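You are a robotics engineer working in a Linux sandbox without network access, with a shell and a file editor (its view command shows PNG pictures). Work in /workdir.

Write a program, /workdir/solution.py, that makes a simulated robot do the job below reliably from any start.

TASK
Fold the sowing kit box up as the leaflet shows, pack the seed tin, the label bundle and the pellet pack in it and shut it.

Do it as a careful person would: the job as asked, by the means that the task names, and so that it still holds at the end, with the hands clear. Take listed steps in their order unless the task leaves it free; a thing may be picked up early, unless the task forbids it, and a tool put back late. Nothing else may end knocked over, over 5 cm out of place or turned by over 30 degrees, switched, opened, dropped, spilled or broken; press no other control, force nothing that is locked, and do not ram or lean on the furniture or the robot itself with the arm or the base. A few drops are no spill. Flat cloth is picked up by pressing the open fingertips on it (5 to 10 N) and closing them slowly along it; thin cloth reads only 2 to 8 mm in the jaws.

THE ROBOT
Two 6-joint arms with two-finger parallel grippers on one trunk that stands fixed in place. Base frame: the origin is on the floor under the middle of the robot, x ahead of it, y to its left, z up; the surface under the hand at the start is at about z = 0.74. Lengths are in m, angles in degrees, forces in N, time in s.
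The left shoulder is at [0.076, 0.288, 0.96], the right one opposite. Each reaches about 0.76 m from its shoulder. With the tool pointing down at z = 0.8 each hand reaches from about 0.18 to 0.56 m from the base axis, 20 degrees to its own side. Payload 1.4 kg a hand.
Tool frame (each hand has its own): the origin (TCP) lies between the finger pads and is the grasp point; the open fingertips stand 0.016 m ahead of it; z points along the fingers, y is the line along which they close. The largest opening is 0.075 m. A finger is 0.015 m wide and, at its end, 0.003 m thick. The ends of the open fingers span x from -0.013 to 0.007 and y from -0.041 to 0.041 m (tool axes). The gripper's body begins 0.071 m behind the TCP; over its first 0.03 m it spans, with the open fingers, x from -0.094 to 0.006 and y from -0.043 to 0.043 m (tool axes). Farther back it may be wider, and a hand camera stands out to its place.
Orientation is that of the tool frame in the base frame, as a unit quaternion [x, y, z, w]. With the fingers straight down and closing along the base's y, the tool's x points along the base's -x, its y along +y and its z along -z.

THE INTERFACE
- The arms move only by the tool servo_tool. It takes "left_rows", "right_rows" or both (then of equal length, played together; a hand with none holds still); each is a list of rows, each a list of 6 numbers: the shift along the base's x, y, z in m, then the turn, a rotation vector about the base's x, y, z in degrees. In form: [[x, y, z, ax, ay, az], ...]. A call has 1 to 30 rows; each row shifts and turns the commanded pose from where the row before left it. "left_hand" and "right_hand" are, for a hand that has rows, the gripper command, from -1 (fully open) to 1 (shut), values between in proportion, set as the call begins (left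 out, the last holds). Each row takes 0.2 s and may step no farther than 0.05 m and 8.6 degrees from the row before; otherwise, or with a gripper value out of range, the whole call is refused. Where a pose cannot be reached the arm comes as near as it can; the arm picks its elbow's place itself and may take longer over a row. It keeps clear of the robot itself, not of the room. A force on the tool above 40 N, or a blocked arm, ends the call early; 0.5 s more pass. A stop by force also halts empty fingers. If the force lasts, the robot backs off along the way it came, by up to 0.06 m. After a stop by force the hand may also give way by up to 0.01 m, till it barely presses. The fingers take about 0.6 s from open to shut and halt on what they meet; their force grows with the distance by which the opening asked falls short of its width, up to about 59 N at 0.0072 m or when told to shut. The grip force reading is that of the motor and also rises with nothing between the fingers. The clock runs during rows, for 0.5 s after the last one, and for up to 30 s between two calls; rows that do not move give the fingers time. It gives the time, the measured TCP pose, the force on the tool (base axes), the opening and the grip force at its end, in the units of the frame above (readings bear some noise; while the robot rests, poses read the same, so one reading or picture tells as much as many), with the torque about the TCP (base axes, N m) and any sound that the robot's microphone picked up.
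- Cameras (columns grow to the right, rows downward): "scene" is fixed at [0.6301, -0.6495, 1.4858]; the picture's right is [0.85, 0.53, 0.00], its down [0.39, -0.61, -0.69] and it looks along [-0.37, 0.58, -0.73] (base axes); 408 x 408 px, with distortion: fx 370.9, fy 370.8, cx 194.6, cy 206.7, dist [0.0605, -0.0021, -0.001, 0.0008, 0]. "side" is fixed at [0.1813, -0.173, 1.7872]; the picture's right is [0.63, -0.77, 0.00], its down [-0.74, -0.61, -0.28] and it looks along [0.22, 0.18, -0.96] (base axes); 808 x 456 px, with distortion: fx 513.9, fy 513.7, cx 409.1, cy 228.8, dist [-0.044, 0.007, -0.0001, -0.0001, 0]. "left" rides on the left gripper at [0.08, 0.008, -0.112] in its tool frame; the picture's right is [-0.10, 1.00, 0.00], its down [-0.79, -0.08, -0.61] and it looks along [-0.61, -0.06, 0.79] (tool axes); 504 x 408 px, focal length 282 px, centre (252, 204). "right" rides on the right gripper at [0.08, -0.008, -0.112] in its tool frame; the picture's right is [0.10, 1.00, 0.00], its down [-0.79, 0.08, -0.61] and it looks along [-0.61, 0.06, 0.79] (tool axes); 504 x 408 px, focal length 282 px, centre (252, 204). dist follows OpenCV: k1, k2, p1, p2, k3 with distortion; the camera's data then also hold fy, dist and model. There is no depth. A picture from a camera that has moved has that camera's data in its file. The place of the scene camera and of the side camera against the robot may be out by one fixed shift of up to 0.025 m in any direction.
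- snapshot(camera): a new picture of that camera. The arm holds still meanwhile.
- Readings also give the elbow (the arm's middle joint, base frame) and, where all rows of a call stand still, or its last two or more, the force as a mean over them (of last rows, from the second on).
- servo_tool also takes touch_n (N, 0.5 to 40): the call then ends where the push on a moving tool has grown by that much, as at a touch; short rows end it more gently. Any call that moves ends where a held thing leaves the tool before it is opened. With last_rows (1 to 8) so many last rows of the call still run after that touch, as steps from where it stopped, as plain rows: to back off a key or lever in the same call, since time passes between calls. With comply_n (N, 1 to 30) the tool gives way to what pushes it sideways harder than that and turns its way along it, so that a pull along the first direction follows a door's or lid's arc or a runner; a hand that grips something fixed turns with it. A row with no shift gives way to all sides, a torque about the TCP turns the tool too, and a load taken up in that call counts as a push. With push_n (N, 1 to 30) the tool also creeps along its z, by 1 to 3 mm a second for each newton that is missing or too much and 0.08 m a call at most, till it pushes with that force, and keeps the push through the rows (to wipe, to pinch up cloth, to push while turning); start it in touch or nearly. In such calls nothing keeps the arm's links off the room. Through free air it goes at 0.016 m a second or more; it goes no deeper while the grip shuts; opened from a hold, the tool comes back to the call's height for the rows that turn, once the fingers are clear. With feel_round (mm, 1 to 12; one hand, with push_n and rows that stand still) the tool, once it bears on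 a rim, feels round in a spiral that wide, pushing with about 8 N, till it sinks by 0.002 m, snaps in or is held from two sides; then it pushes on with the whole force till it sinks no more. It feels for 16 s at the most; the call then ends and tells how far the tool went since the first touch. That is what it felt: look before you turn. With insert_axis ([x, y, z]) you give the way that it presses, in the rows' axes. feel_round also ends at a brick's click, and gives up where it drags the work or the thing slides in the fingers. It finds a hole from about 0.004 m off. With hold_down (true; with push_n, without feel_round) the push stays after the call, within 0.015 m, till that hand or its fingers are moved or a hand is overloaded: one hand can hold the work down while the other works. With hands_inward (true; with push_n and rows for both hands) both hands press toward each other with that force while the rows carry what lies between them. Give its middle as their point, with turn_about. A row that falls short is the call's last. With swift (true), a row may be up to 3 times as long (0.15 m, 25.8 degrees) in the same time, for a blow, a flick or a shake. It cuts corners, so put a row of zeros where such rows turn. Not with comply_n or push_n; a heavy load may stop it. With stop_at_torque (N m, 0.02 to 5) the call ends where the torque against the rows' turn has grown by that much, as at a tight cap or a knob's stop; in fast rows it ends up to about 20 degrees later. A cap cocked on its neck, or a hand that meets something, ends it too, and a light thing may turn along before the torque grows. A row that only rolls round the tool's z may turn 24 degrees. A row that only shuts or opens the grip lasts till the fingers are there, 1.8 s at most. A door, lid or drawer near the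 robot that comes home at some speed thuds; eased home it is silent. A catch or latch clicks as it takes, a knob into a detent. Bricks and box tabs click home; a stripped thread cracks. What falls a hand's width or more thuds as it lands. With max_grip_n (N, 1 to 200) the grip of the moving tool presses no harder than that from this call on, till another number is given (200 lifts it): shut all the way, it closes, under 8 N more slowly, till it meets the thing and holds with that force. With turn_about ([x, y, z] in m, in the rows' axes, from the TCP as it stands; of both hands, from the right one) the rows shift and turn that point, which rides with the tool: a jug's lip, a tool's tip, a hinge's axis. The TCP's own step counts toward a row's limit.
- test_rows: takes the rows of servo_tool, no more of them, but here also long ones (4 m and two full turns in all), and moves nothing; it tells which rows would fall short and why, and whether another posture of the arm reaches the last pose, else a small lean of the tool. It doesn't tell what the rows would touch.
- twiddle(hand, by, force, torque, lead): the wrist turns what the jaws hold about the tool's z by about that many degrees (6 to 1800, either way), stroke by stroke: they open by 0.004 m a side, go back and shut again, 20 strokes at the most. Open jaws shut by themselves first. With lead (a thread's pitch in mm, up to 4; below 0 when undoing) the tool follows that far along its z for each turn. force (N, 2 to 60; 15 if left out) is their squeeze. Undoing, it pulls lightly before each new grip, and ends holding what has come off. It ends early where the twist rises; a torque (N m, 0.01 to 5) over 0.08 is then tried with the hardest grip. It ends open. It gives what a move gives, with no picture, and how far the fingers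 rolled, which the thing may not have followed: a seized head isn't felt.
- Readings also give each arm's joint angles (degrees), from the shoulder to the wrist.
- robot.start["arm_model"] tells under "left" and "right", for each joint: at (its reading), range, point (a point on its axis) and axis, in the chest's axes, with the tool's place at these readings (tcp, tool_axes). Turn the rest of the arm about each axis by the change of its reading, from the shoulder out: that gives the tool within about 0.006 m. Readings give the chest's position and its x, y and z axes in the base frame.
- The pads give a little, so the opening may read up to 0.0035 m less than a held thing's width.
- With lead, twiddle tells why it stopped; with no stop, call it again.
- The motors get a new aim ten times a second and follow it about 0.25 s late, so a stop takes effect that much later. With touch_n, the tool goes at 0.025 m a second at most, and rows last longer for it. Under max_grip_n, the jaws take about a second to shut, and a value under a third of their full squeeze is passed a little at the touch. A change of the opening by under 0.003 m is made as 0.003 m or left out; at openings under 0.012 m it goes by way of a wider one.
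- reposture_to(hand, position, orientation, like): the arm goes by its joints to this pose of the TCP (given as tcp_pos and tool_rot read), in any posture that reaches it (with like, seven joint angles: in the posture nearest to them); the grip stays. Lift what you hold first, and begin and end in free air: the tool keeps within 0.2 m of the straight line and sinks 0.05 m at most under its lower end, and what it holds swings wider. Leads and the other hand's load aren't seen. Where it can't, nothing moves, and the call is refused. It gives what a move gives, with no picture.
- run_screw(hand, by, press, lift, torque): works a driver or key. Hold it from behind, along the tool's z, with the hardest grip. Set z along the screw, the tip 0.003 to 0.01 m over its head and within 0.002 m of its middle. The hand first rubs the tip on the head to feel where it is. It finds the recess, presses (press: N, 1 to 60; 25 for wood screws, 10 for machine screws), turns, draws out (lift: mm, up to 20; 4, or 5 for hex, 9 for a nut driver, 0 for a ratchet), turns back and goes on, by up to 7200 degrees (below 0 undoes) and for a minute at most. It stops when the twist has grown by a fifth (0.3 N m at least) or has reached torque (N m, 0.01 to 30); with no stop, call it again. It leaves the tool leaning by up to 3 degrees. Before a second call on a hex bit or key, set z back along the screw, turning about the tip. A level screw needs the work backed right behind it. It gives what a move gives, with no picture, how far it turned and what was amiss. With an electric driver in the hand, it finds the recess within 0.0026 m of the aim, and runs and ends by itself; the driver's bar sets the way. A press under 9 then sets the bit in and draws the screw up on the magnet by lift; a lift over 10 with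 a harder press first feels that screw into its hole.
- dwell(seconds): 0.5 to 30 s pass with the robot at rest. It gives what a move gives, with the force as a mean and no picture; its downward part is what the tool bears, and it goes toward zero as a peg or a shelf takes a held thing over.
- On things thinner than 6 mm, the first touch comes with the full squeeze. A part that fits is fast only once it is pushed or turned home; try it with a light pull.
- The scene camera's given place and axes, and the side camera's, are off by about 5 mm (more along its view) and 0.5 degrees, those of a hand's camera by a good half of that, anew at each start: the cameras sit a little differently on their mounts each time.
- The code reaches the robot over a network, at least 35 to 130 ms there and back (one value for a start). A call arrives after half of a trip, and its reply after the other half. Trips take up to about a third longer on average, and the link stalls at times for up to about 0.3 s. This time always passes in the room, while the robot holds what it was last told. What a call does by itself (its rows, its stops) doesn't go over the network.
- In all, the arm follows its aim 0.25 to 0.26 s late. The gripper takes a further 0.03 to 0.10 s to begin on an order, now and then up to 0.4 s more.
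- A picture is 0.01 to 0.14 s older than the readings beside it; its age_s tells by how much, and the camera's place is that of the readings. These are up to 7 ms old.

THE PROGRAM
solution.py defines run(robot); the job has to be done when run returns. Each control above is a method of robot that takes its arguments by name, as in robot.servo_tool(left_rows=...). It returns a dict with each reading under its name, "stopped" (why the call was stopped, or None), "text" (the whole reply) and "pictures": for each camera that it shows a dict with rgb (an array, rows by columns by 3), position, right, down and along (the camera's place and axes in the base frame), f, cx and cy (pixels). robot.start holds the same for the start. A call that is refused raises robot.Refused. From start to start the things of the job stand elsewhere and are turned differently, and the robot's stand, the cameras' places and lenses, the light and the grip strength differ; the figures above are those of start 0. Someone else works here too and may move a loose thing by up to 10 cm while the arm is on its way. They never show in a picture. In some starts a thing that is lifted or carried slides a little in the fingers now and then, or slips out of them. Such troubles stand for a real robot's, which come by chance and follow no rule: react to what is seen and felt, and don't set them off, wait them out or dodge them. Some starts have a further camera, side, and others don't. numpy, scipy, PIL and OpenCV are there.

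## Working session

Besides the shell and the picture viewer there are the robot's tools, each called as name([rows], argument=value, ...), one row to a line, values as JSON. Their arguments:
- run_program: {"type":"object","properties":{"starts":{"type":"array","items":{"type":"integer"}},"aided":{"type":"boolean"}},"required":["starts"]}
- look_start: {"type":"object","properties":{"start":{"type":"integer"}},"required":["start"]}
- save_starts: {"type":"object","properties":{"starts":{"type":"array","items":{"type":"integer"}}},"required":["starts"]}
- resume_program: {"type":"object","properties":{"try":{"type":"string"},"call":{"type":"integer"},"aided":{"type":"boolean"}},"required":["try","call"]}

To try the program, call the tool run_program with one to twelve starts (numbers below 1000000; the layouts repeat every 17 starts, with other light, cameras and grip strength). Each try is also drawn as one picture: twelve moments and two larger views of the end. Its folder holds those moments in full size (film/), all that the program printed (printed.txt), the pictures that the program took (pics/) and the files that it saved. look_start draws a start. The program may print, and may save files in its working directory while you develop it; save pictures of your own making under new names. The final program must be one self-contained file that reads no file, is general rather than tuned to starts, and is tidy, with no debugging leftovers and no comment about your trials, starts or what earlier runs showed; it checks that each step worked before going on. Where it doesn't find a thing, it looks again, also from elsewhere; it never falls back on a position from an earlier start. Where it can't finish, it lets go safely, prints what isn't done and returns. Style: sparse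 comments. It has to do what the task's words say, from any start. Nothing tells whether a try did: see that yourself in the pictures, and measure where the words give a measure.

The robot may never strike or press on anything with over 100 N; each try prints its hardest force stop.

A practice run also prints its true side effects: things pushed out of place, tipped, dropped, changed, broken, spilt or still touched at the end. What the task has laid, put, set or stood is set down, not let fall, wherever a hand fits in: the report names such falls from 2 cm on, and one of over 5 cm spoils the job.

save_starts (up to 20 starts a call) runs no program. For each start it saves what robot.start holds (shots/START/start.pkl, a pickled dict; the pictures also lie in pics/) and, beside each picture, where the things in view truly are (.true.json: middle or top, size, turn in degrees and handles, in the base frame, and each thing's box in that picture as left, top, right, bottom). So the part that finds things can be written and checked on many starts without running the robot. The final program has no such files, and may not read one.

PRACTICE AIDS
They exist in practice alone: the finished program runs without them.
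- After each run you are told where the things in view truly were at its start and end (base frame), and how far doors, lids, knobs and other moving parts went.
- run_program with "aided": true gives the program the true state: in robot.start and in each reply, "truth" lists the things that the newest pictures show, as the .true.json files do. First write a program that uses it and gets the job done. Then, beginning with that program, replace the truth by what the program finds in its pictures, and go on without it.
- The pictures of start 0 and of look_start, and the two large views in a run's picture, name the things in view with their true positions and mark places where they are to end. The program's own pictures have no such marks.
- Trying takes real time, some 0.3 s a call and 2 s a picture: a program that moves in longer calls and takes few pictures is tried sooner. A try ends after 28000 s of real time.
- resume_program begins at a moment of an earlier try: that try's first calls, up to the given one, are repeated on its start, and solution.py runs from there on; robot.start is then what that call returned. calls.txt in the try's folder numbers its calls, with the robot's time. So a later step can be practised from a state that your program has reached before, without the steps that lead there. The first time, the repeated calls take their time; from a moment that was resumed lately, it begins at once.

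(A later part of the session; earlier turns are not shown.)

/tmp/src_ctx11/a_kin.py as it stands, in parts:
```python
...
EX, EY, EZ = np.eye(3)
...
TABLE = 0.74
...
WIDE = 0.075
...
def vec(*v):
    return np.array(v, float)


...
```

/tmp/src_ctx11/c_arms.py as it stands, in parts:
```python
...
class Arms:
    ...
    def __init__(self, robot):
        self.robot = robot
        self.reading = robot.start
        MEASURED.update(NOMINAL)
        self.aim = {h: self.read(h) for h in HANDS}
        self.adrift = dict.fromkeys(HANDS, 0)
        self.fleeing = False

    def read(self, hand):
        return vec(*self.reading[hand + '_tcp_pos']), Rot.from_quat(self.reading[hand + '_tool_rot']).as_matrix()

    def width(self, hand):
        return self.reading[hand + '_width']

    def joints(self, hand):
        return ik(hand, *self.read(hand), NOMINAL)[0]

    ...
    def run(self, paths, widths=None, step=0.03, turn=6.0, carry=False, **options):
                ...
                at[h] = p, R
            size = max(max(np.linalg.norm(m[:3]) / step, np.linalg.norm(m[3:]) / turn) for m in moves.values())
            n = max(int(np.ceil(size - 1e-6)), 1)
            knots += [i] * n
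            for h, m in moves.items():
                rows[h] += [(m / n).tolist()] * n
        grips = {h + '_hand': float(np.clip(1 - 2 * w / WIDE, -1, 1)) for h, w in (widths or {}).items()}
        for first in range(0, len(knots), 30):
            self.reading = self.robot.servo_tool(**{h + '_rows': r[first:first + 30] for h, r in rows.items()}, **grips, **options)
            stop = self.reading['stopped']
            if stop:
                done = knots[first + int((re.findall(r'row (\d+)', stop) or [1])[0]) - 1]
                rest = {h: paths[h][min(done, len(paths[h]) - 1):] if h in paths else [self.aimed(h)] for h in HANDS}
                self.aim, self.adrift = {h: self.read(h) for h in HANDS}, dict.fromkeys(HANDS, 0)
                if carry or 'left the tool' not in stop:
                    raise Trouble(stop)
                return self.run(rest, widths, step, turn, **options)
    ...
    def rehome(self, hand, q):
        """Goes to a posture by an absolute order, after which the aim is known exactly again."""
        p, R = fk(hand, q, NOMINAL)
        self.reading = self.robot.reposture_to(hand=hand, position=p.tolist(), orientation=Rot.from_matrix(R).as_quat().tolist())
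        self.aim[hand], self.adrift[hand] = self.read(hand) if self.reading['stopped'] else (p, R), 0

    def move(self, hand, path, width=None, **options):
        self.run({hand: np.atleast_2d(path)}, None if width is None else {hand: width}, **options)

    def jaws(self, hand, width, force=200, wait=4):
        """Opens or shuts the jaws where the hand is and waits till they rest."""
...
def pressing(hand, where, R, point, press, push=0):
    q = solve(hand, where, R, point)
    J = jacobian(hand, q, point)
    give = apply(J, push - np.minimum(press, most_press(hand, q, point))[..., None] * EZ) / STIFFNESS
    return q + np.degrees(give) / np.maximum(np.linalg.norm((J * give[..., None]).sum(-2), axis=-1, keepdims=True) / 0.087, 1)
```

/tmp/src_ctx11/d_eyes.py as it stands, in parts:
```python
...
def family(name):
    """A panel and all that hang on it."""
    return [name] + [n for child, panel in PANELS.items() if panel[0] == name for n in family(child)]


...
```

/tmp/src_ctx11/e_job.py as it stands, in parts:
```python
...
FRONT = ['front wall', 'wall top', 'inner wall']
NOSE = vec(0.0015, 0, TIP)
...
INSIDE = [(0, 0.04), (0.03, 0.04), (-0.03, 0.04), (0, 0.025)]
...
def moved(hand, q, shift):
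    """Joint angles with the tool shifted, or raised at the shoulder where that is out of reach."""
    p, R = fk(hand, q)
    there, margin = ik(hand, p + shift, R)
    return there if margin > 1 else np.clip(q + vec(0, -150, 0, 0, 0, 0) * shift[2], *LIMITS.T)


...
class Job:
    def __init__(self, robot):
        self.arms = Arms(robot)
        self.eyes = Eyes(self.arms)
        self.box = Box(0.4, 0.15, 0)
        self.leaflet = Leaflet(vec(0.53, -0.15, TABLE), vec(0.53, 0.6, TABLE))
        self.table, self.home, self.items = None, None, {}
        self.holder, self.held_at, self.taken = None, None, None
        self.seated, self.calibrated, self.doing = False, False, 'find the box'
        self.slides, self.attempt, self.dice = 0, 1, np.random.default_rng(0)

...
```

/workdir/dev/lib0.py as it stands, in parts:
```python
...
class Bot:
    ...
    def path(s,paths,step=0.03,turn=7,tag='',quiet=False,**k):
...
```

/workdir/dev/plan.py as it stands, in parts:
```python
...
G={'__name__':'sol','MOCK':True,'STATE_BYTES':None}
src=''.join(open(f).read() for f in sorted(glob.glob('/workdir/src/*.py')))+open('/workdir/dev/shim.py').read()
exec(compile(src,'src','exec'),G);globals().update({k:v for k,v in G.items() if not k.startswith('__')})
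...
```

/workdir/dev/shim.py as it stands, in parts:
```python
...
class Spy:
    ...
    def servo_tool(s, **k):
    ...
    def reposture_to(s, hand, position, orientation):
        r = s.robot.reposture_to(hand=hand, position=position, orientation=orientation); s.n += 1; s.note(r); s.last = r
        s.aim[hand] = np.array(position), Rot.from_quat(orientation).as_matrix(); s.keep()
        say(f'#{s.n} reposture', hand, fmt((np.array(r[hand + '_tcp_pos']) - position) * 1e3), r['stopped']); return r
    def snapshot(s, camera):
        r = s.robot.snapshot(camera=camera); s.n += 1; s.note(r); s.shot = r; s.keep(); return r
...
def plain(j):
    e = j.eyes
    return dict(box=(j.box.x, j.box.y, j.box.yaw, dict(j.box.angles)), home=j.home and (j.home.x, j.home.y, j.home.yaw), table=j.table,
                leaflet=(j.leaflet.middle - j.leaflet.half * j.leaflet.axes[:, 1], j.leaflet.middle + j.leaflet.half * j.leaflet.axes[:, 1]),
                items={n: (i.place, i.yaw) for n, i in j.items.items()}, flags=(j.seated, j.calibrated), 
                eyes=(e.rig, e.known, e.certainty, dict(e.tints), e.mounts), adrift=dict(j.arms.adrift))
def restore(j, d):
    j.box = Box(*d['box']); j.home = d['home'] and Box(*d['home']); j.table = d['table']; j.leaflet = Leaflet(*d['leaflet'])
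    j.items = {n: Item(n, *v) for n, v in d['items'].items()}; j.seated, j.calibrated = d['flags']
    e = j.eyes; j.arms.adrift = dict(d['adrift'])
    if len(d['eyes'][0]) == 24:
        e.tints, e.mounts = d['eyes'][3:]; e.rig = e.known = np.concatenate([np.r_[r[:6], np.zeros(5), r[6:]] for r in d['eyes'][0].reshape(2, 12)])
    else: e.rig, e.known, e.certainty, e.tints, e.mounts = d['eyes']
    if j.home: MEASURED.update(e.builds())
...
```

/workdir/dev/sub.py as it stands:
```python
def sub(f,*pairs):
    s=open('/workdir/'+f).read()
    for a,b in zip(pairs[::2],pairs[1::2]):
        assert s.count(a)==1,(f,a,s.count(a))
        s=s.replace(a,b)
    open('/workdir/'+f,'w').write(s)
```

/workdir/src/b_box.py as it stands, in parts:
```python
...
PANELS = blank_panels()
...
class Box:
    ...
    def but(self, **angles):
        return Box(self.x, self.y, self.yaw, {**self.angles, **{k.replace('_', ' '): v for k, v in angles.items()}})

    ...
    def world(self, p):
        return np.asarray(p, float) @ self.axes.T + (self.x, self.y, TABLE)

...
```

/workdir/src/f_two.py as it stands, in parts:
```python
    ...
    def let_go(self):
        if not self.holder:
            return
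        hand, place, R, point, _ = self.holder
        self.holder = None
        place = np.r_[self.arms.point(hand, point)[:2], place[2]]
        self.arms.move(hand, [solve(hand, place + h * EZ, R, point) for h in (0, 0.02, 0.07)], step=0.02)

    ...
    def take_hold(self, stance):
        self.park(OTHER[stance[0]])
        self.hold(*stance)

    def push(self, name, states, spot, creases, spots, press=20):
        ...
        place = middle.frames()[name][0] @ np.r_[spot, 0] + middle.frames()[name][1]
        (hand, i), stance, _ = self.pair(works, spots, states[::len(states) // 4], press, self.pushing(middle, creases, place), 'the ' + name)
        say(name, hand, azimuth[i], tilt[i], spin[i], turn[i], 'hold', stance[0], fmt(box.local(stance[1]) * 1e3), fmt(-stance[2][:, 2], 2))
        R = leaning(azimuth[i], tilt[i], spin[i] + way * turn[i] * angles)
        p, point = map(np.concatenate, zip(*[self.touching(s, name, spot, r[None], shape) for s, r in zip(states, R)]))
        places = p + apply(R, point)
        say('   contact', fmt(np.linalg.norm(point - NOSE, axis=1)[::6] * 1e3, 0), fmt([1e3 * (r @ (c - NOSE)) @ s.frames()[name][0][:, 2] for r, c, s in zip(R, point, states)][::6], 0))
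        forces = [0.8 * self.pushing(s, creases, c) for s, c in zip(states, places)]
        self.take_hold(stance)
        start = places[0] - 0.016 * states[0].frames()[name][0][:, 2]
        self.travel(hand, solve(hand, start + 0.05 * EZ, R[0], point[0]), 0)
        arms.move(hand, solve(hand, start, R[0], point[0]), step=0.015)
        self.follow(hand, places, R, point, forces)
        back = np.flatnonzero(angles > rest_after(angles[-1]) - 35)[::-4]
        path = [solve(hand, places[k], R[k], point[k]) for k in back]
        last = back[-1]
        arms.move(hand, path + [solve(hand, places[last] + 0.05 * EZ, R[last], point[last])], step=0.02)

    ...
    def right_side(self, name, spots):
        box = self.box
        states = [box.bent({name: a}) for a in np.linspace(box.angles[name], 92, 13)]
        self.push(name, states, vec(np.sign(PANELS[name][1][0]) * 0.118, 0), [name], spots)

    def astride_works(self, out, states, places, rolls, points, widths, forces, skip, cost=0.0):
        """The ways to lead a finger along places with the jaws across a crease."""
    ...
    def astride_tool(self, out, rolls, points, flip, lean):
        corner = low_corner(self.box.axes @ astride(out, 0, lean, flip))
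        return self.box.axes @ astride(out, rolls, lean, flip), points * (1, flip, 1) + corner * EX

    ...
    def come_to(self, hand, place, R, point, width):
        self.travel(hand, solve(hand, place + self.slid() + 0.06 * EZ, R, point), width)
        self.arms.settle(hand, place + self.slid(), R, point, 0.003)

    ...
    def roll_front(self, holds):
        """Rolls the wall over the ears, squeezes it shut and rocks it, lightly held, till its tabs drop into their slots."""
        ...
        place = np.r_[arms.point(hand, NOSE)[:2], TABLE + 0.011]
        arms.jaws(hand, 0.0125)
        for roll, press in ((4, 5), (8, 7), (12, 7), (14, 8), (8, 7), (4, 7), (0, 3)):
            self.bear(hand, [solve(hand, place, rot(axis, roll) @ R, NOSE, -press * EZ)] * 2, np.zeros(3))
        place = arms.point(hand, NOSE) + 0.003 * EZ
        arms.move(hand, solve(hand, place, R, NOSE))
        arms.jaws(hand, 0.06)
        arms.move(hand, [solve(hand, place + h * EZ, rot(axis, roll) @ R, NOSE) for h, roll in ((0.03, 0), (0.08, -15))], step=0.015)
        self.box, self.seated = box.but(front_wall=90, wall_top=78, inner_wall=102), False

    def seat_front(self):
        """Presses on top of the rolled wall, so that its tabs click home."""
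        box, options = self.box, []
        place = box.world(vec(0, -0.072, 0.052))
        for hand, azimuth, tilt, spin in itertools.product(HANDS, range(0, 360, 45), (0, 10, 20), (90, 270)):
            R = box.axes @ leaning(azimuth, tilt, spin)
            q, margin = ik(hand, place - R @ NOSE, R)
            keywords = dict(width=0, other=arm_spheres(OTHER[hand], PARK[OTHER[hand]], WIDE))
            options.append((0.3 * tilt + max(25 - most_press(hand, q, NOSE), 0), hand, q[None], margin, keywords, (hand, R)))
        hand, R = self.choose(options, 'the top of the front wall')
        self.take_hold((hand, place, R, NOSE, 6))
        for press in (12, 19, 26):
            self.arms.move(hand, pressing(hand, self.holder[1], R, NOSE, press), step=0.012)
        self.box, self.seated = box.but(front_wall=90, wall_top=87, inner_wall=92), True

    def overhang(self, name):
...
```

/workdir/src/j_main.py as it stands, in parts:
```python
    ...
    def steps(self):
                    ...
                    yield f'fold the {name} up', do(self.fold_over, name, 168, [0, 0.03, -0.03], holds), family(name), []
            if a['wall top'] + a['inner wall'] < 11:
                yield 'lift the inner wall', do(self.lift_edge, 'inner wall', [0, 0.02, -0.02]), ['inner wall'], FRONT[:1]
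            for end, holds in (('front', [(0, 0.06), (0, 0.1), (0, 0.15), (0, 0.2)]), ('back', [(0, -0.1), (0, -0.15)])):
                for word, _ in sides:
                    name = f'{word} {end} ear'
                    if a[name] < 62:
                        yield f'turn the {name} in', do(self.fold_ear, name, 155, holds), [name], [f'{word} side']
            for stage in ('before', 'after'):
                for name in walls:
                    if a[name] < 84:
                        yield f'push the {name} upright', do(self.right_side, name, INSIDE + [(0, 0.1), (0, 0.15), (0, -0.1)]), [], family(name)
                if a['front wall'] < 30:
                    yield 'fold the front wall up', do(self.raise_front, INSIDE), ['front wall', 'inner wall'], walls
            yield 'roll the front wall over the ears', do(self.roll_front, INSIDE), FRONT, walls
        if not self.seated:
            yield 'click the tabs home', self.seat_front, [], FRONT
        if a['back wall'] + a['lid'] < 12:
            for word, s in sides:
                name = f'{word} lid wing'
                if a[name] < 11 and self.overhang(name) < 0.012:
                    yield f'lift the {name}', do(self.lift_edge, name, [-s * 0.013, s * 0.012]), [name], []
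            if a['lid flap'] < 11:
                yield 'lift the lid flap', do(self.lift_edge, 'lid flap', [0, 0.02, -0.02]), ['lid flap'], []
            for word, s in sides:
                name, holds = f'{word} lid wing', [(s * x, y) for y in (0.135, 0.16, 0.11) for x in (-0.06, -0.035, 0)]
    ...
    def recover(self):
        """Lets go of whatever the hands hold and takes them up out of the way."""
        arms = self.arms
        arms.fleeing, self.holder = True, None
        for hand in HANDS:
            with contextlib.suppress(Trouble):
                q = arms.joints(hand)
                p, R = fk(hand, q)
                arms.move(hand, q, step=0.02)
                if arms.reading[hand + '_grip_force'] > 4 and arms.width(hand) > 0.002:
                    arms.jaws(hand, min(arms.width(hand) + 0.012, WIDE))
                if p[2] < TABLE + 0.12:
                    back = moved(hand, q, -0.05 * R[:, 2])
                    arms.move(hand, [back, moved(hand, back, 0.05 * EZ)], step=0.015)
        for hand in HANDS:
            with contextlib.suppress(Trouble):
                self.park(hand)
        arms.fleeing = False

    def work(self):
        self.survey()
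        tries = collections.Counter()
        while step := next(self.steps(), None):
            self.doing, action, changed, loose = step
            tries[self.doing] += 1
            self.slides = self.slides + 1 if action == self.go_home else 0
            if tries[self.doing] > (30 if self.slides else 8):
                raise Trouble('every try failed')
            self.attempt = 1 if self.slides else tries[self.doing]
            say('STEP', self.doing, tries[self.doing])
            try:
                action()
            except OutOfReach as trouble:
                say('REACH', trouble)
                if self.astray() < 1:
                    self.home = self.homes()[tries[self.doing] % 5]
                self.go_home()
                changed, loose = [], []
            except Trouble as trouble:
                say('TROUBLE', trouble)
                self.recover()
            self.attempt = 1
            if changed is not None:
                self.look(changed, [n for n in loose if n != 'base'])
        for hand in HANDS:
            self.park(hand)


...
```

```bash
cd /workdir && cat src/d_eyes.py | sed -n 1,360p
```

```text
FINGERTIPS = vec((0.0062, -0.0391, 0.0145), (0.0062, 0.0391, 0.0145))
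ZEROS, SHIFT, TILT, CAMERA_SHIFT, CAMERA_TURN = slice(0, 6), slice(6, 9), slice(9, 11), slice(11, 14), slice(14, 17)
RIG_SPREAD = vec(0.7, 0.5, 0.5, 2.5, 2, 2.5, 15, 15, 15, 0.3, 0.3, 2.5, 2.5, 2.5, 0.3, 0.3, 0.3)
RIG_SIZE = 2 * len(RIG_SPREAD)
PLAY = vec(0.16, 0.12, 0.08, 0.17, 0.22, 0.25)


def sample(image, uv):
    at = (uv.reshape(len(uv), -1, 2) - 0.5).astype('f4')
    return cv2.remap(image, at, None, cv2.INTER_LINEAR).reshape(uv.shape[:-1] + image.shape[2:])


def outline_points(step=0.006):
    """For each panel: points along its edges with their outward directions, and points all over it."""
    marks = {}
    for name, (_, _, _, outline) in PANELS.items():
        rows = []
        for a, b in zip(outline, np.roll(outline, -1, 0)):
            out = unit(vec(b[1] - a[1], a[0] - b[0]))
            out *= np.sign(out @ (a - outline.mean(0)))
            n = int(np.linalg.norm(b - a) / step)
            rows += [(*(a + (b - a) * (k + 0.5) / n), 0, *out, 0) for k in range(n)]
        rows = np.array(rows)
        tabs = (rows[:, 1] < -0.177) & (np.abs(np.abs(rows[:, 0]) - 0.046) < 0.02)
        inner = grid(*[np.linspace(lo, hi, 2 * int((hi - lo) / 0.013) + 3)[1::2] for lo, hi in zip(outline.min(0), outline.max(0))]).T
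        hull = ConvexHull(outline).equations
        inner = inner[(inner @ hull[:, :2].T + hull[:, 2] < -0.002).all(1)]
        marks[name] = rows[~tabs, :3], rows[~tabs, 3:], np.c_[inner, np.full(len(inner), CARD / 2)], hull
    return marks


MARKS = outline_points()


def family(name):
    """A panel and all that hang on it."""
    return [name] + [n for child, panel in PANELS.items() if panel[0] == name for n in family(child)]


def blocked(box, eye, points, names=PANELS, ahead=0.0):
    """Whether these panels cross each line of sight more than so far ahead of its point."""
    rays = points - eye
    limit = 1 - ahead / np.linalg.norm(rays, axis=1)
    hit = np.zeros(len(points), bool)
    for name in names:
        R, t = box.frames()[name]
        origin, local, hull = (eye - t) @ R, rays @ R, MARKS[name][3]
        along = (CARD / 2 - origin[2]) / (local[:, 2] + 1e-12)
        crossing = origin[:2] + along[:, None] * local[:, :2]
        hit |= (along < limit) & (along > 0) & ((crossing @ hull[:, :2].T + hull[:, 2]).max(1) < 0)
    return hit


def masked(image, uv):
    """The sum of an image over the convex hull of these pixels."""
    low = np.maximum(np.floor(uv.min(0)), 0).astype(int)
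    window = image[low[1]:max(int(uv[:, 1].max()) + 1, 0), low[0]:max(int(uv[:, 0].max()) + 1, 0)]
    if not window.size:
        return 0.0
    fine = 4 if window.size < 3000 else 1
    mask = np.zeros((fine * window.shape[0], fine * window.shape[1]), 'u1')
    cv2.fillConvexPoly(mask, cv2.convexHull((((uv - low) * fine - 0.5) * 8).astype('i4')), 255, shift=3)
    return float((cv2.resize(mask, window.shape[::-1], interpolation=cv2.INTER_AREA) * window).sum()) / 255


class View:
    """A picture from a hand's camera. Colours are judged against the tint that the table has in that camera."""

    def __init__(self, hand, picture, mount, width, tint=None):
        self.hand, self.f, self.centre = hand, picture['f'], vec(picture['cx'], picture['cy'])
        tool = camera_axes(picture) @ mount[1].T
        self.joints = ik(hand, picture['position'] - tool @ mount[0], tool, NOMINAL)[0]
        self.play = np.zeros(6)
        self.rgb = np.asarray(picture['rgb'], 'f4') + 3
        self.place, self.axes = mount
        self.free = np.ones(self.rgb.shape[:2], 'f4')
        shape = hand_points(hand, round(width, 3))
        shape = shape[(shape[:, 0] < 0.009) & (shape[:, 2] > -0.09)]
        fingers = [shape[(shape[:, 1] * s >= 0) & (shape[:, 2] > -0.06)] for s in (-1, 1)]
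        for part in fingers + [shape[shape[:, 2] < -0.06] * (1, 1.1, 1)]:
            cv2.fillConvexPoly(self.free, cv2.convexHull(self.project(part).astype('i4')), 0)
        self.free = cv2.erode(self.free, np.ones((13, 13)))
        free = self.free > 0
        red, green, blue = cv2.split(cv2.GaussianBlur(self.rgb, (0, 0), 0.7))
        hue = np.log(np.dstack([red / blue, green * green / (red * blue)]))
        if tint is None:
            lit = hue[free & (green > 85) & (blue < 245)]
            tint = np.median(lit[lit[:, 0] < np.percentile(lit[:, 0], 3) + 0.18], axis=0)
        self.tint, (self.warm, leaf) = tint, cv2.split(hue - tint)
        self.table = free & (self.warm < 0.14) & (leaf < 0.25) & (green > 45) & (blue < 245)
        self.brown = free & (self.warm > np.where(red > 250, 0.28, 0.42)) & (leaf > -0.2) & (leaf < 0.3)
        self.white = free & ~self.table & ~self.brown & (np.abs(leaf) < 0.2) & (blue > 130)
        self.glare = free & ~self.table & (green > 238)
        self.keys = {'seed tin': free & (leaf > 0.3) & (self.warm < 0.35) & (green > 25),
                     'label bundle': free & (leaf < -0.2) & (self.warm > 0.8),
                     'pellet pack': free & (leaf > np.where(self.glare, 0.19, 0.3)) & (self.warm > 0.45)}
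        self.card = self.brown.astype('f4') - self.table
        self.sides = self.card - self.white
        self.gradient = np.dstack(np.gradient(cv2.GaussianBlur(np.log(green), (0, 0), 0.6))[::-1])

    def project(self, points):
        p = (points - self.place) @ self.axes
        return p[..., :2] / np.maximum(p[..., 2:], 0.01) * self.f + self.centre

    def rays(self, uv):
        return np.c_[(uv - self.centre) / self.f, np.ones(len(uv))] @ self.axes.T

    def ground(self, uv, z):
        rays = self.rays(uv)
        return self.place + rays * (z - self.place[2]) / np.minimum(rays[:, 2:], -0.01)

    def slope(self, points, normals):
        """How the picture of each point moves along a normal as the point moves."""
        depth = (points - self.place) @ self.axes[:, 2]
        along = ((self.project(points) - self.centre) * normals).sum(1)
        return np.c_[self.f * normals, -along] @ self.axes.T / depth[:, None]

    def edges(self, box, names):
        """The visible edge points of these panels: places, pixels, normals, panels, and which have no card beyond."""
        parts = []
        for name in names:
            (R, t), (points, out, _, _) = box.frames()[name], MARKS[name]
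            points, along = points @ R.T + t, np.c_[-out[:, 1], out[:, 0], out[:, 2]] @ R.T
            parts.append((points, along, out @ R.T, np.tile(R[:, 2], (len(out), 1)), np.full(len(out), name, object)))
        points, along, out, up, owner = map(np.concatenate, zip(*parts))
        normals = unit((self.project(points + 0.001 * along) - self.project(points))[:, ::-1] * (1, -1) + 1e-9)
        slope = self.slope(points, normals)
        sign = np.sign((slope * out).sum(1, keepdims=True))
        normals, slope = normals * sign, slope * sign
        points = points + CARD * up * ((slope * up).sum(1, keepdims=True) > 0)
        uv = self.project(points)
        seen = (sample(self.free, uv) > 0.9) & ~blocked(box, self.place, points, ahead=0.008)
        beyond = points + 3.5 * slope / (slope * slope).sum(1, keepdims=True)
        return points[seen], uv[seen], normals[seen], owner[seen], ~blocked(box, self.place, beyond[seen], ahead=-1)

    def rims(self, box, names, reach):
        """Where card meets table near these panels' outline: places, how they move the picture, misses in pixels, panels."""
        points, uv, normals, owner, outer = self.edges(box, names)
        if not outer.any():
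            return np.zeros((0, 3)), np.zeros((0, 3)), np.zeros(0), owner[:0]
        points, uv, normals, owner = points[outer], uv[outer], normals[outer], owner[outer]
        steps = np.arange(-reach - 2.5, reach + 2.6, 0.5)
        line = uv[:, None] + steps[:, None] * normals[:, None]
        card, warm = sample(self.sides, line), sample(self.warm, line)
        drop = warm[:, 3:-7] - warm[:, 7:-3]
        strength = np.where((card[:, :-10] > 0.5) & (card[:, 10:] < -0.5), drop * (1 - 0.4 * (steps[5:-5] / reach) ** 2), 0)
        i, k = np.arange(len(uv)), np.clip(strength.argmax(1), 1, strength.shape[1] - 2)
        a, b, c = drop[i, k - 1], drop[i, k], drop[i, k + 1]
        miss = steps[k + 5] - 0.35 + 0.5 * np.clip(0.5 * (a - c) / np.minimum(a - 2 * b + c, -1e-6), -1, 1)
        found = strength[i, k] > 0.1
        return points[found], self.slope(points[found], normals[found]), miss[found], owner[found]

    def cover(self, box):
        mask = np.zeros(self.free.shape, 'u1')
        for name in PANELS:
            cv2.fillConvexPoly(mask, cv2.convexHull((self.project(box.corners(name)) * 8 - 4).astype('i4')), 1, shift=3)
        return mask > 0

    def agreement(self, box, names):
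        """How well the box covers the card that is seen, and these panels' inner edges lie on edges of the picture."""
        score = float(self.card[self.cover(box)].sum())
        points, uv, normals, _, outer = self.edges(box, names)
        if not outer.all():
            contrast = np.abs((sample(self.gradient, uv[~outer]) * normals[~outer]).sum(1))
            score += 25 * (np.minimum(contrast / 0.06, 1) - 0.3).sum()
        return score

    def evidence(self, name, box):
        """Pictures of what speaks for and against a thing, each with the share of its length that it bears on."""
        key = self.keys[name]
        if name == 'label bundle':
            return [(0.95, (key | self.brown & ~self.cover(box)).astype('f4') - self.table), (0.22, 4 * key - 2 * self.free)]
        pale = self.white if name == 'seed tin' else 0.5 * self.glare
        return [(1.0, np.maximum(key, pale).astype('f4') - self.table - (self.brown & ~self.glare))]


def camera_axes(picture):
    return Rot.from_matrix(np.c_[picture['right'], picture['down'], picture['along']]).as_matrix()


def turning(axis, point):
    """The twist of a turn by one degree."""
    return np.radians(np.r_[axis, np.cross(point, axis)])


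class Eyes:
    """The hand cameras. The rig holds, for each arm, the errors of its build and of its camera's mount (degrees and mm)."""

    def __init__(self, arms):
        self.arms, self.mounts, self.tints = arms, {}, {}
        self.rig, self.certainty = np.zeros(RIG_SIZE), np.diag(np.tile(RIG_SPREAD, 2) ** -2.0)
        sag = self.certainty @ np.tile(-0.7 * (np.arange(len(RIG_SPREAD)) == TILT.start + 1), 2)
        for hand in HANDS:
            (p, R), picture = arms.read(hand), arms.reading['pictures'][hand]
            self.mounts[hand] = (picture['position'] - p) @ R, R.T @ camera_axes(picture)
            # Whatever an arm's errors, its readings are about right straight ahead of its shoulder.
            ahead = shoulder(hand) + (0.29, 0, -0.08)
            twists = self.pose(hand, ik(hand, ahead, DOWN)[0])[2]
            twists[CAMERA_SHIFT.start:] = 0
            J = (np.cross(twists[:, :3], ahead) + twists[:, 3:]) / 0.002
            self.certainty[self.part(hand), self.part(hand)] += J @ J.T
        self.rig = self.known = np.linalg.solve(self.certainty, sag)

    @staticmethod
    def part(hand):
        return slice(0, RIG_SIZE // 2) if hand == 'left' else slice(RIG_SIZE // 2, RIG_SIZE)

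    def builds(self):
        errors = zip(HANDS, self.rig.reshape(2, -1))
        return {h: (NOMINAL[h][0] + e[SHIFT] / 1000, rot(EX, e[TILT][0]) @ rot(EY, e[TILT][1]), e[ZEROS]) for h, e in errors}

    def take(self, hand):
        picture = self.arms.robot.snapshot(camera=hand)['pictures'][hand]
        view = View(hand, picture, self.mounts[hand], self.arms.width(hand), self.tints.get(hand))
        self.tints[hand] = view.tint
        self.place(view)
        return view

    def pose(self, hand, q):
        """A camera's true place and axes, and the twists by which the rig's errors move it."""
        error, (place, axes) = self.rig[self.part(hand)], self.mounts[hand]
        p, R, points, joints = chain(hand, q, self.builds())
        place = p + R @ (place + error[CAMERA_SHIFT] / 1000)
        twists = [*map(turning, joints, points), *np.eye(6)[3:] / 1000, turning(EX, points[0]), turning(EY, points[0]),
                  *np.c_[0 * R, R.T / 1000], *[turning(a, place) for a in R.T]]
        return place, R @ Rot.from_rotvec(error[CAMERA_TURN], degrees=True).as_matrix() @ axes, np.array(twists)

    def place(self, view):
        view.place, view.axes, twists = self.pose(view.hand, view.joints + view.play)
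        return twists

    def sight_fingers(self, views):
        """Corrects a camera's mount by where it shows the open fingertips."""
        view, part = views[0], self.part(views[0].hand)
        place, axes = view.place, view.axes = self.mounts[view.hand]
        light = np.max([v.rgb.max(2) for v in views], axis=0)
        for tip, (u, v) in zip(FINGERTIPS, view.project(FINGERTIPS).astype(int)):
            window = cv2.resize(light[v - 22:v + 22, u - 22:u + 22], None, fx=4, fy=4)
            dark, bright = np.percentile(window[-30:], 15), np.median(window[:20])
            labels = cv2.connectedComponents((window < (dark + bright) / 2).astype('u1'))[1]
            rows, columns = np.nonzero(labels == np.bincount(labels[-1], labels[-1] > 0).argmax())
            if bright > 1.4 * dark and rows.min() > 0:
                top = rows < rows.min() + 12
                seen = vec(u - 22, v - 22) + (vec(columns[top].mean(), rows[top].mean()) + 0.5) / 4
                slope, J = view.slope(np.tile(tip, (2, 1)), np.eye(2)), np.zeros((2, RIG_SIZE))
                J[:, part.start + CAMERA_SHIFT.start:part.stop] = -np.c_[slope / 1000, np.radians(np.cross(tip - place, slope))]
                miss = seen - view.project(tip) - J @ self.rig
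                if miss @ np.linalg.solve(np.eye(2) + J @ np.linalg.solve(self.certainty, J.T), miss) < 16:
                    self.certainty += J.T @ J
                    self.rig = self.known = self.rig + np.linalg.solve(self.certainty, J.T @ miss)
        self.place(view)

    def locate(self, views, box, reach, turn, step=0.012):
        """The pose near a guess at which the box best covers the card that is seen, and how well it does."""
        spots = grid(np.arange(-0.16, 0.17, 0.02), np.arange(-0.21, 0.35, 0.02), [0]).T
        inner = np.vstack([MARKS[n][2][::2] @ R.T + t for n, (R, t) in box.frames().items()])
        spots = box.world(spots[cdist(spots[:, :2], box.local(inner)[:, :2]).min(1) < 0.035])
        points = np.vstack([inner, spots])
        labels = [np.r_[np.ones(len(inner)), -1.0 * ~blocked(box, v.place, spots, ahead=-1)] for v in views]
        shifts = grid(*[np.arange(-r, r + step / 2, step) for r in np.broadcast_to(reach, 2)], [0]).T
        best = -np.inf, box
        for yaw in box.yaw + np.arange(-turn, turn + 1, 500 * step):
            moved = Box(box.x, box.y, yaw).world(box.local(points)) + shifts[:, None]
            scores = sum(sample(v.card, v.project(moved)) @ label for v, label in zip(views, labels))
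            x, y, _ = shifts[np.argmax(scores)]
            best = max(best, (scores.max(), Box(box.x + x, box.y + y, wrap(yaw), box.angles)), key=lambda b: b[0])
        return best[1], best[0] / len(points)

    def fit(self, views, box, reaches, creases=(), names=PANELS, calibrate=False):
        """Fits the box's pose, these creases (name -> spread), the joints' play and maybe the rig to the card's outline."""
        creases, start = dict(creases), box
        rig = slice(3 + len(creases), 3 + len(creases) + RIG_SIZE)
        spread = np.r_[0.05, 0.05, 15, list(creases.values()), np.ones(RIG_SIZE), np.tile(PLAY, len(views))]
        prior = np.diag(spread ** -2.0)
        prior[rig, rig] = self.certainty * (1 if calibrate else 1e6)
        x = np.r_[np.zeros(rig.start), (self.rig - self.known) * calibrate, np.ravel([v.play for v in views])]
        for reach in reaches:
            rows, misses = [], []
            for i, view in enumerate(views):
                twists = self.place(view)
                points, slope, miss, owner = view.rims(box, names, reach)
                moments, J = np.c_[np.cross(points, slope), slope], np.zeros((len(miss), len(x)))
                J[:, :3] = np.c_[slope[:, :2], moments @ turning(EZ, vec(box.x, box.y, 0))]
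                for k, name in enumerate(creases):
                    J[:, 3 + k] = moments @ turning(*box.hinge(name)[::-1]) * np.isin(owner, family(name))
                J[:, rig][:, self.part(view.hand)] = -moments @ twists.T
                J[:, rig.stop + 6 * i:][:, ZEROS] = -moments @ twists[ZEROS].T
                rows.append(J)
                misses.append(miss)
            J, miss, step = np.vstack(rows), np.concatenate(misses), np.zeros(len(x))
            for scale in np.geomspace(reach, max(reach / 6, 0.6), 5):
                weight = 1 / (1 + ((miss - J @ step) / scale) ** 2) / max(scale, 0.8) ** 2
                certainty = J.T @ (J * weight[:, None]) + prior
                step = np.linalg.solve(certainty, J.T @ (weight * miss) - prior @ x)
            x += step
            box = Box(start.x + x[0], start.y + x[1], start.yaw + x[2], start.angles)
            box = box.bent({n: start.angles[n] + a for n, a in zip(creases, x[3:])})
            self.rig = self.known + x[rig] if calibrate else self.rig
            for view, play in zip(views, x[rig.stop:].reshape(-1, 6)):
                view.play = play.copy()
                self.place(view)
        return box, np.linalg.inv(certainty)[rig, rig]

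    def calibrate(self, views, box):
        """Finds the arms' errors from views of the flat blank, taking them in one by one."""
        for n in range(1, len(views) + 1):
            box, _ = self.fit(views[:n], box, (32, 20, 12, 6), calibrate=True)
        box, spread = self.fit(views, box, (4, 3, 2), calibrate=True)
        self.known, self.certainty = self.rig, np.linalg.inv(spread)
        MEASURED.update(self.builds())
        return box

    def scan(self, views, box, name, angles):
        states = [box.bent({name: a}) for a in angles]
        return max(states, key=lambda s: sum(v.agreement(s, family(name)) for v in views))

    def track(self, views, box, changed, loose):
        """The box as these views show it. The changed creases may have any angle; the loose ones a few degrees more or less."""
        steady = [n for n in PANELS if not any(n in family(c) for c in changed)]
        box = self.fit(views, box, (24, 12, 6, 3), names=steady)[0]
        for name in changed * 2:
            box = self.scan(views, box, name, np.arange(-36 if 'ear' in name else 0, 125, 4))
        for name in (changed + loose) * 2:
            box = self.scan(views, box, name, box.angles[name] + vec(0, -1, 1, -2, 2, -4, 4, -6, 6))
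        return self.fit(views, box, (3, 2), dict.fromkeys(changed + loose, 1.5))[0]

    def spot(self, views, name, box, allowed):
        """Finds a thing by its colour and fits its outline, or returns None."""
        evidence, seeds, best = [v.evidence(name, box) for v in views], [], (0.45, None)
        for view in views:
            _, _, stats, centres = cv2.connectedComponentsWithStats(cv2.dilate(view.keys[name].astype('u1'), np.ones((3, 3))))
            for place in view.ground(centres[1:][stats[1:, 4] > 40] + 0.5, TABLE + 0.014):
                if allowed(place) and all(np.linalg.norm(place - s) > 0.02 for s in seeds):
                    seeds.append(place)
        for x, y, _ in seeds:
            z = TABLE + CARD * (slab_gap(vec((x, y, TABLE)), box.slabs()) < 0.002)

            def fits(pose):
                item = Item(name, (*pose[:2], z), pose[2])
                return [sum(masked(image, v.project(item.points(share))) for share, image in e) for v, e in zip(views, evidence)]

            pose = max((vec(x, y, a) for a in range(0, 180, 15)), key=lambda p: sum(fits(p)))
            moves = np.r_[[[0, 0, 0]], np.eye(3), -np.eye(3)] * (1, 1, 1000)
            for step in np.repeat((0.008, 0.004, 0.002, 0.001, 0.0005), 3):
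                pose = max(pose + step * moves, key=lambda p: sum(fits(p)))
            item = Item(name, (*pose[:2], z), pose[2])
            areas = [cv2.contourArea(cv2.convexHull(v.project(item.points()).astype('f4'))) for v in views]
            best = max(best, ((np.array(fits(pose)) / (np.array(areas) + 50)).max(), item), key=lambda b: b[0])
        return best[1]


def plan_view(views, step=0.004):
    """The table's plane in cells, and for each view which of them look like table, card or paper, and which it sees."""
    x, y = np.meshgrid(np.arange(0.1, 0.95, step), np.arange(-0.7, 0.7, step), indexing='ij')
    cells = np.dstack([x, y, 0 * x + TABLE])
    return cells, [np.moveaxis(sample(np.dstack([v.table, v.brown, v.white, v.free]).astype('f4'), v.project(cells)) > 0.5, 2, 0) for v in views]
```

```bash
cd /workdir && cat > /tmp/e.py <<'E'
import sys;sys.path.insert(0,'dev')
from sub import sub
sub('src/c_arms.py',
"        self.fleeing = False\n","        self.fleeing, self.clicks = False, 0\n",
"""    def read(self, hand):""","""    def call(self, control, **arguments):
        reply = getattr(self.robot, control)(**arguments)
        self.clicks += str(reply.get('heard')).count('click')
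        return reply

    def read(self, hand):""",
"self.robot.servo_tool(**{h","self.call('servo_tool', **{h",
"self.robot.reposture_to(hand=hand,","self.call('reposture_to', hand=hand,")
sub('src/d_eyes.py',"self.arms.robot.snapshot(camera=hand)","self.arms.call('snapshot', camera=hand)")
sub('src/e_job.py',"self.slides, self.attempt, self.dice = 0, 1, np.random.default_rng(0)","self.slides, self.attempt, self.dice, self.righted = 0, 1, np.random.default_rng(0), set()")
sub('src/f_two.py',
"""vec(np.sign(PANELS[name][1][0]) * 0.118, 0), [name], spots)
""","""vec(np.sign(PANELS[name][1][0]) * 0.118, 0), [name], spots)
        self.righted.add(name)
""",
"""        self.take_hold(stance)
        R, point = self.astride_tool(-EY, rolls, points, flip, lean)
        self.come_to(hand, places[0] - 0.014""","""        self.take_hold(stance)
        self.righted.clear()
        R, point = self.astride_tool(-EY, rolls, points, flip, lean)
        self.come_to(hand, places[0] - 0.014""",
"""        self.box, self.seated = box.but(front_wall=90, wall_top=78, inner_wall=102), False
""","""        self.box = box.but(front_wall=90, wall_top=78, inner_wall=102)
""",
"""        box, options = self.box, []
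        place = box.world(vec(0, -0.072, 0.052))
        for hand""","""        if self.attempt > 1:
            self.roll_front(INSIDE)
        for x in (0, -0.045, 0.045):
            if self.arms.clicks < 2:
                self.let_go()
                self.press_wall(self.box.world(vec(x, -0.072, 0.052)))
        self.box = self.box.but(front_wall=90, wall_top=81, inner_wall=98)

    def press_wall(self, place):
        box, options = self.box, []
        for hand""",
"""            self.arms.move(hand, pressing(hand, self.holder[1], R, NOSE, press), step=0.012)
        self.box, self.seated = box.but(front_wall=90, wall_top=87, inner_wall=92), True
""","""            self.arms.move(hand, pressing(hand, self.holder[1], R, NOSE, press), step=0.012)
""")
sub('src/j_main.py',
"""            for stage in ('before', 'after'):
                for name in walls:
                    if a[name] < 84:
                        yield f'push the {name} upright', do(self.right_side, name, INSIDE + [(0, 0.1), (0, 0.15), (0, -0.1)]), [], family(name)
                if a['front wall'] < 30:
                    yield 'fold the front wall up', do(self.raise_front, INSIDE), ['front wall', 'inner wall'], walls
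            yield 'roll the front wall over the ears', do(self.roll_front, INSIDE), FRONT, walls
        if not self.seated:
            yield 'click the tabs home', self.seat_front, [], FRONT
""","""            down = a['front wall'] < 30 and a['wall top'] + a['inner wall'] < 75
            for name in walls:
                if a[name] < (80 if down or name in self.righted else 88):
                    yield f'push the {name} upright', do(self.right_side, name, INSIDE + [(0, 0.1), (0, 0.15), (0, -0.1)]), [], family(name)
            if down:
                yield 'fold the front wall up', do(self.raise_front, INSIDE), ['front wall', 'inner wall'], walls
            self.arms.clicks = 0
            yield 'roll the front wall over the ears', do(self.roll_front, INSIDE), FRONT, walls
        if self.arms.clicks < 2 and self.tries['click the tabs home'] < 4:
            yield 'click the tabs home', self.seat_front, FRONT, []
""",
"""                if arms.reading[hand + '_grip_force'] > 4 and arms.width(hand) > 0.002:
                    arms.jaws(hand, min(arms.width(hand) + 0.012, WIDE))
""","""                if arms.reading[hand + '_grip_force'] > 4 and arms.width(hand) > 0.002:
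                    if self.taken and p[2] > TABLE + 0.02:
                        with contextlib.suppress(Trouble):
                            arms.move(hand, moved(hand, q, (TABLE + 0.012 - p[2]) * EZ), step=0.005, touch_n=6)
                        q = arms.joints(hand)
                    arms.jaws(hand, min(arms.width(hand) + (0.012 if self.taken else 0.045), WIDE))
""",
"        tries = collections.Counter()\n","        tries = self.tries\n",
"(30 if self.slides else 8)","(30 if self.slides else 10)")
sub('src/e_job.py',"self.seated, self.calibrated, self.doing = False, False, 'find the box'","self.tries, self.calibrated, self.doing = collections.Counter(), False, 'find the box'")
sub('dev/shim.py',"flags=(j.seated, j.calibrated)","flags=(j.arms.clicks, j.calibrated)","j.seated, j.calibrated = d['flags']","j.arms.clicks, j.calibrated = d['flags']")
E
python /tmp/e.py; grep -n seated src/*.py; ./mk 'OPT.update(until="lid")' 0 063_start0:457 063_start4:587 063_start0:615 063_start4:642; grep -v '^#\|^   ' /tmp/dry/out.txt | cut -c1-150 | head -30
```

```text
dry ok, calls 258
STEP push the left side upright 1
left side right 45.0 0.0 150.0 0.0 hold left [-0.0 150.0 3.0] [-0.00 -0.00 1.00]
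LOOK #472 t805 cpu0.5 box 385 -53 1.7 err -1.5 -5.0 -0.3 FW=46 IW=22 LS=86 LFE=83 LBE=83 RS=89 RFE=86 RBE=76 bundle[10 -2]1 t pack[-2 -6]2
STEP roll the front wall over the ears 1
roll 14.0 right -1 0 hold left [0.0 40.0 3.0] [-0.34 0.36 0.87]
  squeezed 3.0
LOOK #509 t805 cpu1.1 box 382 -56 1.8 err -3.6 -7.5 -0.3 FW=46(+44) WT=1(+87) IW=22(+79) LS=86 LFE=83 LBE=83 RS=89 RFE=86 RBE=76 ed tin[-11 -5] bundle
STEP click the tabs home 1
LOOK #538 t805 cpu1.0 box 381 -59 1.8 err -5.0 -10.5 -0.3 FW=46(+44) WT=1(+96) IW=22(+70) LS=86 LFE=83 LBE=83 RS=89 RFE=86 RBE=76 ed tin[-17 -8] bundl
STEP click the tabs home 2
roll 9.8 right -1 0 hold left [0.0 40.0 3.0] [-0.46 0.49 0.74]
  squeezed 3.0
LOOK #597 t805 cpu1.0 box 380 -62 1.8 err -6.4 -13.6 -0.3 FW=46(+44) WT=1(+94) IW=22(+73) LS=86 LFE=83 LBE=83 RS=89 RFE=86 RBE=76 ed tin[-22 -10]
STEP click the tabs home 3
roll 2.9 right -1 10 hold left [-0.0 40.0 3.0] [-0.46 0.49 0.74]
  squeezed 3.0
LOOK #656 t805 cpu1.0 box 378 -65 1.8 err -7.8 -16.7 -0.3 FW=46(+44) WT=1(+96) IW=22(+71) LS=86 LFE=83 LBE=83 RS=89 RFE=86 RBE=76 ed tin[-27 -13]
STEP click the tabs home 4
roll 7.1 right -1 0 hold left [-0.0 40.0 3.0] [-0.46 0.49 0.74]
  squeezed 3.0
LOOK #715 t805 cpu1.0 box 377 -67 1.8 err -9.2 -19.5 -0.3 FW=46(+44) WT=1(+94) IW=22(+73) LS=86 LFE=83 LBE=83 RS=89 RFE=86 RBE=76 ed tin[-33 -15]
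STOPPED
```

resume_program(try="063_start0", call=457, aided=true)

```text
start 0: the program ran to its end; ended at 1747 s after 572 calls; force stops 0; side effects: none; picture: runs/065_start0/film.png
truly, at the start (base frame, m): sowing kit box middle [0.406, 0.093, 0.741], turned 16.0 degrees; seed tin middle [0.613, -0.158, 0.75], turned 118.0 degrees; sowing kit box inside top [0.406, 0.094, 0.743], turned 16.0 degrees; label bundle middle [0.431, -0.2, 0.749], turned -17.0 degrees; pellet pack middle [0.342, -0.332, 0.75], turned -178.0 degrees; sowing kit box left side middle [0.305, 0.063, 0.741], turned to -0.0 degrees (shut 90.0, open 0.0); sowing kit box left back ear middle [0.277, 0.159, 0.741], turned to 0.0 degrees (shut 90.0, open 0.0); sowing kit box left front ear middle [0.334, -0.036, 0.741], turned to -0.0 degrees (shut 90.0, open 0.0); sowing kit box back wall middle [0.378, 0.189, 0.741], turned to -0.0 degrees (shut 90.0, open 0.0); sowing kit box front wall middle [0.435, -0.004, 0.741], turned to -0.0 degrees (shut 90.0, open 0.0); sowing kit box wall top middle [0.442, -0.03, 0.741], turned to -0.0 degrees (shut 90.0, open 0.0); sowing kit box inner wall middle [0.45, -0.056, 0.741], turned to 0.0 degrees (shut 90.0, open 0.0); sowing kit box right side middle [0.508, 0.122, 0.741], turned to -0.0 degrees (shut 90.0, open 0.0); sowing kit box left lid wing middle [0.258, 0.257, 0.741], turned to 0.0 degrees (shut 90.0, open 0.0); sowing kit box lid middle [0.351, 0.281, 0.741], turned to 0.0 degrees (shut 90.0, open 0.0); sowing kit box right back ear middle [0.479, 0.218, 0.741], turned to 0.0 degrees (shut 90.0, open 0.0)
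truly, at the end (base frame, m): sowing kit box middle [0.381, -0.043, 0.741], turned 2.0 degrees; seed tin middle [0.613, -0.158, 0.75], turned 118.0 degrees; sowing kit box inside top [0.38, -0.041, 0.743], turned 2.0 degrees; label bundle middle [0.447, -0.276, 0.749], turned 0.0 degrees; pellet pack middle [0.342, -0.332, 0.75], turned -178.0 degrees; sowing kit box lid flap middle [0.368, 0.244, 0.742], turned to 0.1 degrees (shut 90.0, open 0.0); sowing kit box wall top middle [0.385, -0.149, 0.783], turned to 33.6 degrees (shut 90.0, open 0.0); sowing kit box inner wall middle [0.384, -0.128, 0.796], turned to 70.4 degrees (shut 90.0, open 0.0); sowing kit box front wall middle [0.384, -0.134, 0.761], turned to 51.8 degrees (shut 90.0, open 0.0); sowing kit box lid middle [0.372, 0.153, 0.742], turned to -0.0 degrees (shut 90.0, open 0.0); sowing kit box left front ear middle [0.33, -0.121, 0.767], turned to 85.1 degrees (shut 90.0, open 0.0); sowing kit box left lid wing middle [0.277, 0.152, 0.742], turned to 0.2 degrees (shut 90.0, open 0.0); sowing kit box right front ear middle [0.436, -0.115, 0.766], turned to 87.0 degrees (shut 90.0, open 0.0); sowing kit box right lid wing middle [0.467, 0.16, 0.742], turned to 0.3 degrees (shut 90.0, open 0.0); sowing kit box left side middle [0.298, -0.046, 0.766], turned to 87.2 degrees (shut 90.0, open 0.0); sowing kit box back wall middle [0.376, 0.058, 0.742], turned to 0.0 degrees (shut 90.0, open 0.0)
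truly, parts that move: sowing kit box left side turns from 90 (shut) to 0 (open) degrees: -0 at the start, -0 to 160 on the way, 87.2 at the end; sowing kit box left back ear turns from 90 (shut) to 0 (open) degrees: 0 at the start, -74.1 to 159.5 on the way, 79.7 at the end; sowing kit box left front ear turns from 90 (shut) to 0 (open) degrees: -0 at the start, -74.1 to 159.5 on the way, 85.1 at the end; sowing kit box back wall turns from 90 (shut) to 0 (open) degrees: -0 at the start, -1.4 to 3.1 on the way, 0 at the end; sowing kit box front wall turns from 90 (shut) to 0 (open) degrees: -0 at the start, -0.3 to 90.7 on the way, 51.8 at the end; sowing kit box wall top turns from 90 (shut) to 0 (open) degrees: -0 at the start, -0.7 to 66.1 on the way, 33.6 at the end; sowing kit box inner wall turns from 90 (shut) to 0 (open) degrees: 0 at the start, 0 to 118.8 on the way, 70.4 at the end; sowing kit box right side turns from 90 (shut) to 0 (open) degrees: -0 at the start, -0 to 152.6 on the way, 89.6 at the end
```

resume_program(try="063_start4", call=587, aided=true)

```text
start 4: the program ran to its end; ended at 1536 s after 268 calls; force stops 2, the hardest at 40 N; side effects: none; picture: runs/066_start4/film.png
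truly, at the start (base frame, m): sowing kit box middle [0.396, 0.126, 0.741], turned -4.0 degrees; seed tin middle [0.64, -0.06, 0.75], turned 154.0 degrees; sowing kit box inside top [0.396, 0.128, 0.743], turned -4.0 degrees; label bundle middle [0.54, -0.19, 0.749], turned 154.0 degrees; pellet pack middle [0.535, -0.094, 0.75], turned -54.0 degrees; sowing kit box left side middle [0.29, 0.133, 0.741], turned to -0.0 degrees (shut 90.0, open 0.0); sowing kit box inner wall middle [0.385, -0.029, 0.741], turned to 0.0 degrees (shut 90.0, open 0.0); sowing kit box left back ear middle [0.297, 0.233, 0.741], turned to 0.0 degrees (shut 90.0, open 0.0); sowing kit box wall top middle [0.387, -0.002, 0.741], turned to -0.0 degrees (shut 90.0, open 0.0); sowing kit box left front ear middle [0.283, 0.031, 0.741], turned to -0.0 degrees (shut 90.0, open 0.0); sowing kit box back wall middle [0.402, 0.227, 0.741], turned to -0.0 degrees (shut 90.0, open 0.0); sowing kit box front wall middle [0.389, 0.025, 0.741], turned to -0.0 degrees (shut 90.0, open 0.0); sowing kit box left lid wing middle [0.314, 0.331, 0.741], turned to 0.0 degrees (shut 90.0, open 0.0); sowing kit box right front ear middle [0.494, 0.017, 0.741], turned to -0.0 degrees (shut 90.0, open 0.0); sowing kit box lid middle [0.409, 0.322, 0.741], turned to 0.0 degrees (shut 90.0, open 0.0); sowing kit box right side middle [0.501, 0.119, 0.741], turned to -0.0 degrees (shut 90.0, open 0.0)
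truly, at the end (base frame, m): sowing kit box middle [0.396, -0.042, 0.741], turned -7.0 degrees; seed tin middle [0.64, -0.06, 0.75], turned 154.0 degrees; sowing kit box inside top [0.397, -0.041, 0.743], turned -7.0 degrees; label bundle middle [0.498, -0.28, 0.749], turned -180.0 degrees; pellet pack middle [0.377, -0.316, 0.75], turned -90.0 degrees; sowing kit box inner wall middle [0.385, -0.135, 0.799], turned to 61.6 degrees (shut 90.0, open 0.0); sowing kit box wall top middle [0.383, -0.152, 0.78], turned to 30.0 degrees (shut 90.0, open 0.0); sowing kit box right front ear middle [0.445, -0.127, 0.771], turned to 80.1 degrees (shut 90.0, open 0.0); sowing kit box right back ear middle [0.466, 0.029, 0.77], turned to 78.0 degrees (shut 90.0, open 0.0); sowing kit box front wall middle [0.385, -0.135, 0.759], turned to 46.8 degrees (shut 90.0, open 0.0); sowing kit box left back ear middle [0.351, 0.046, 0.765], turned to 70.4 degrees (shut 90.0, open 0.0); sowing kit box left front ear middle [0.336, -0.11, 0.765], turned to 87.5 degrees (shut 90.0, open 0.0); sowing kit box back wall middle [0.409, 0.058, 0.741], turned to 0.0 degrees (shut 90.0, open 0.0); sowing kit box right side middle [0.482, -0.053, 0.765], turned to 78.2 degrees (shut 90.0, open 0.0); sowing kit box lid middle [0.42, 0.152, 0.741], turned to -0.0 degrees (shut 90.0, open 0.0); sowing kit box right lid wing middle [0.515, 0.144, 0.742], turned to 0.5 degrees (shut 90.0, open 0.0)
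truly, parts that move: sowing kit box left side turns from 90 (shut) to 0 (open) degrees: -0 at the start, -0 to 160.9 on the way, 90.5 at the end; sowing kit box inner wall turns from 90 (shut) to 0 (open) degrees: 0 at the start, 0 to 118.4 on the way, 61.6 at the end; sowing kit box left back ear turns from 90 (shut) to 0 (open) degrees: 0 at the start, -68.4 to 136.3 on the way, 70.4 at the end; sowing kit box wall top turns from 90 (shut) to 0 (open) degrees: -0 at the start, -0.6 to 68.6 on the way, 30 at the end; sowing kit box left front ear turns from 90 (shut) to 0 (open) degrees: -0 at the start, -68.1 to 152.8 on the way, 87.5 at the end; sowing kit box back wall turns from 90 (shut) to 0 (open) degrees: -0 at the start, -1.2 to 5.2 on the way, 0 at the end; sowing kit box front wall turns from 90 (shut) to 0 (open) degrees: -0 at the start, -0.8 to 91 on the way, 46.8 at the end; sowing kit box left lid wing turns from 90 (shut) to 0 (open) degrees: 0 at the start, 0 to 0.3 on the way, 0.3 at the end
```

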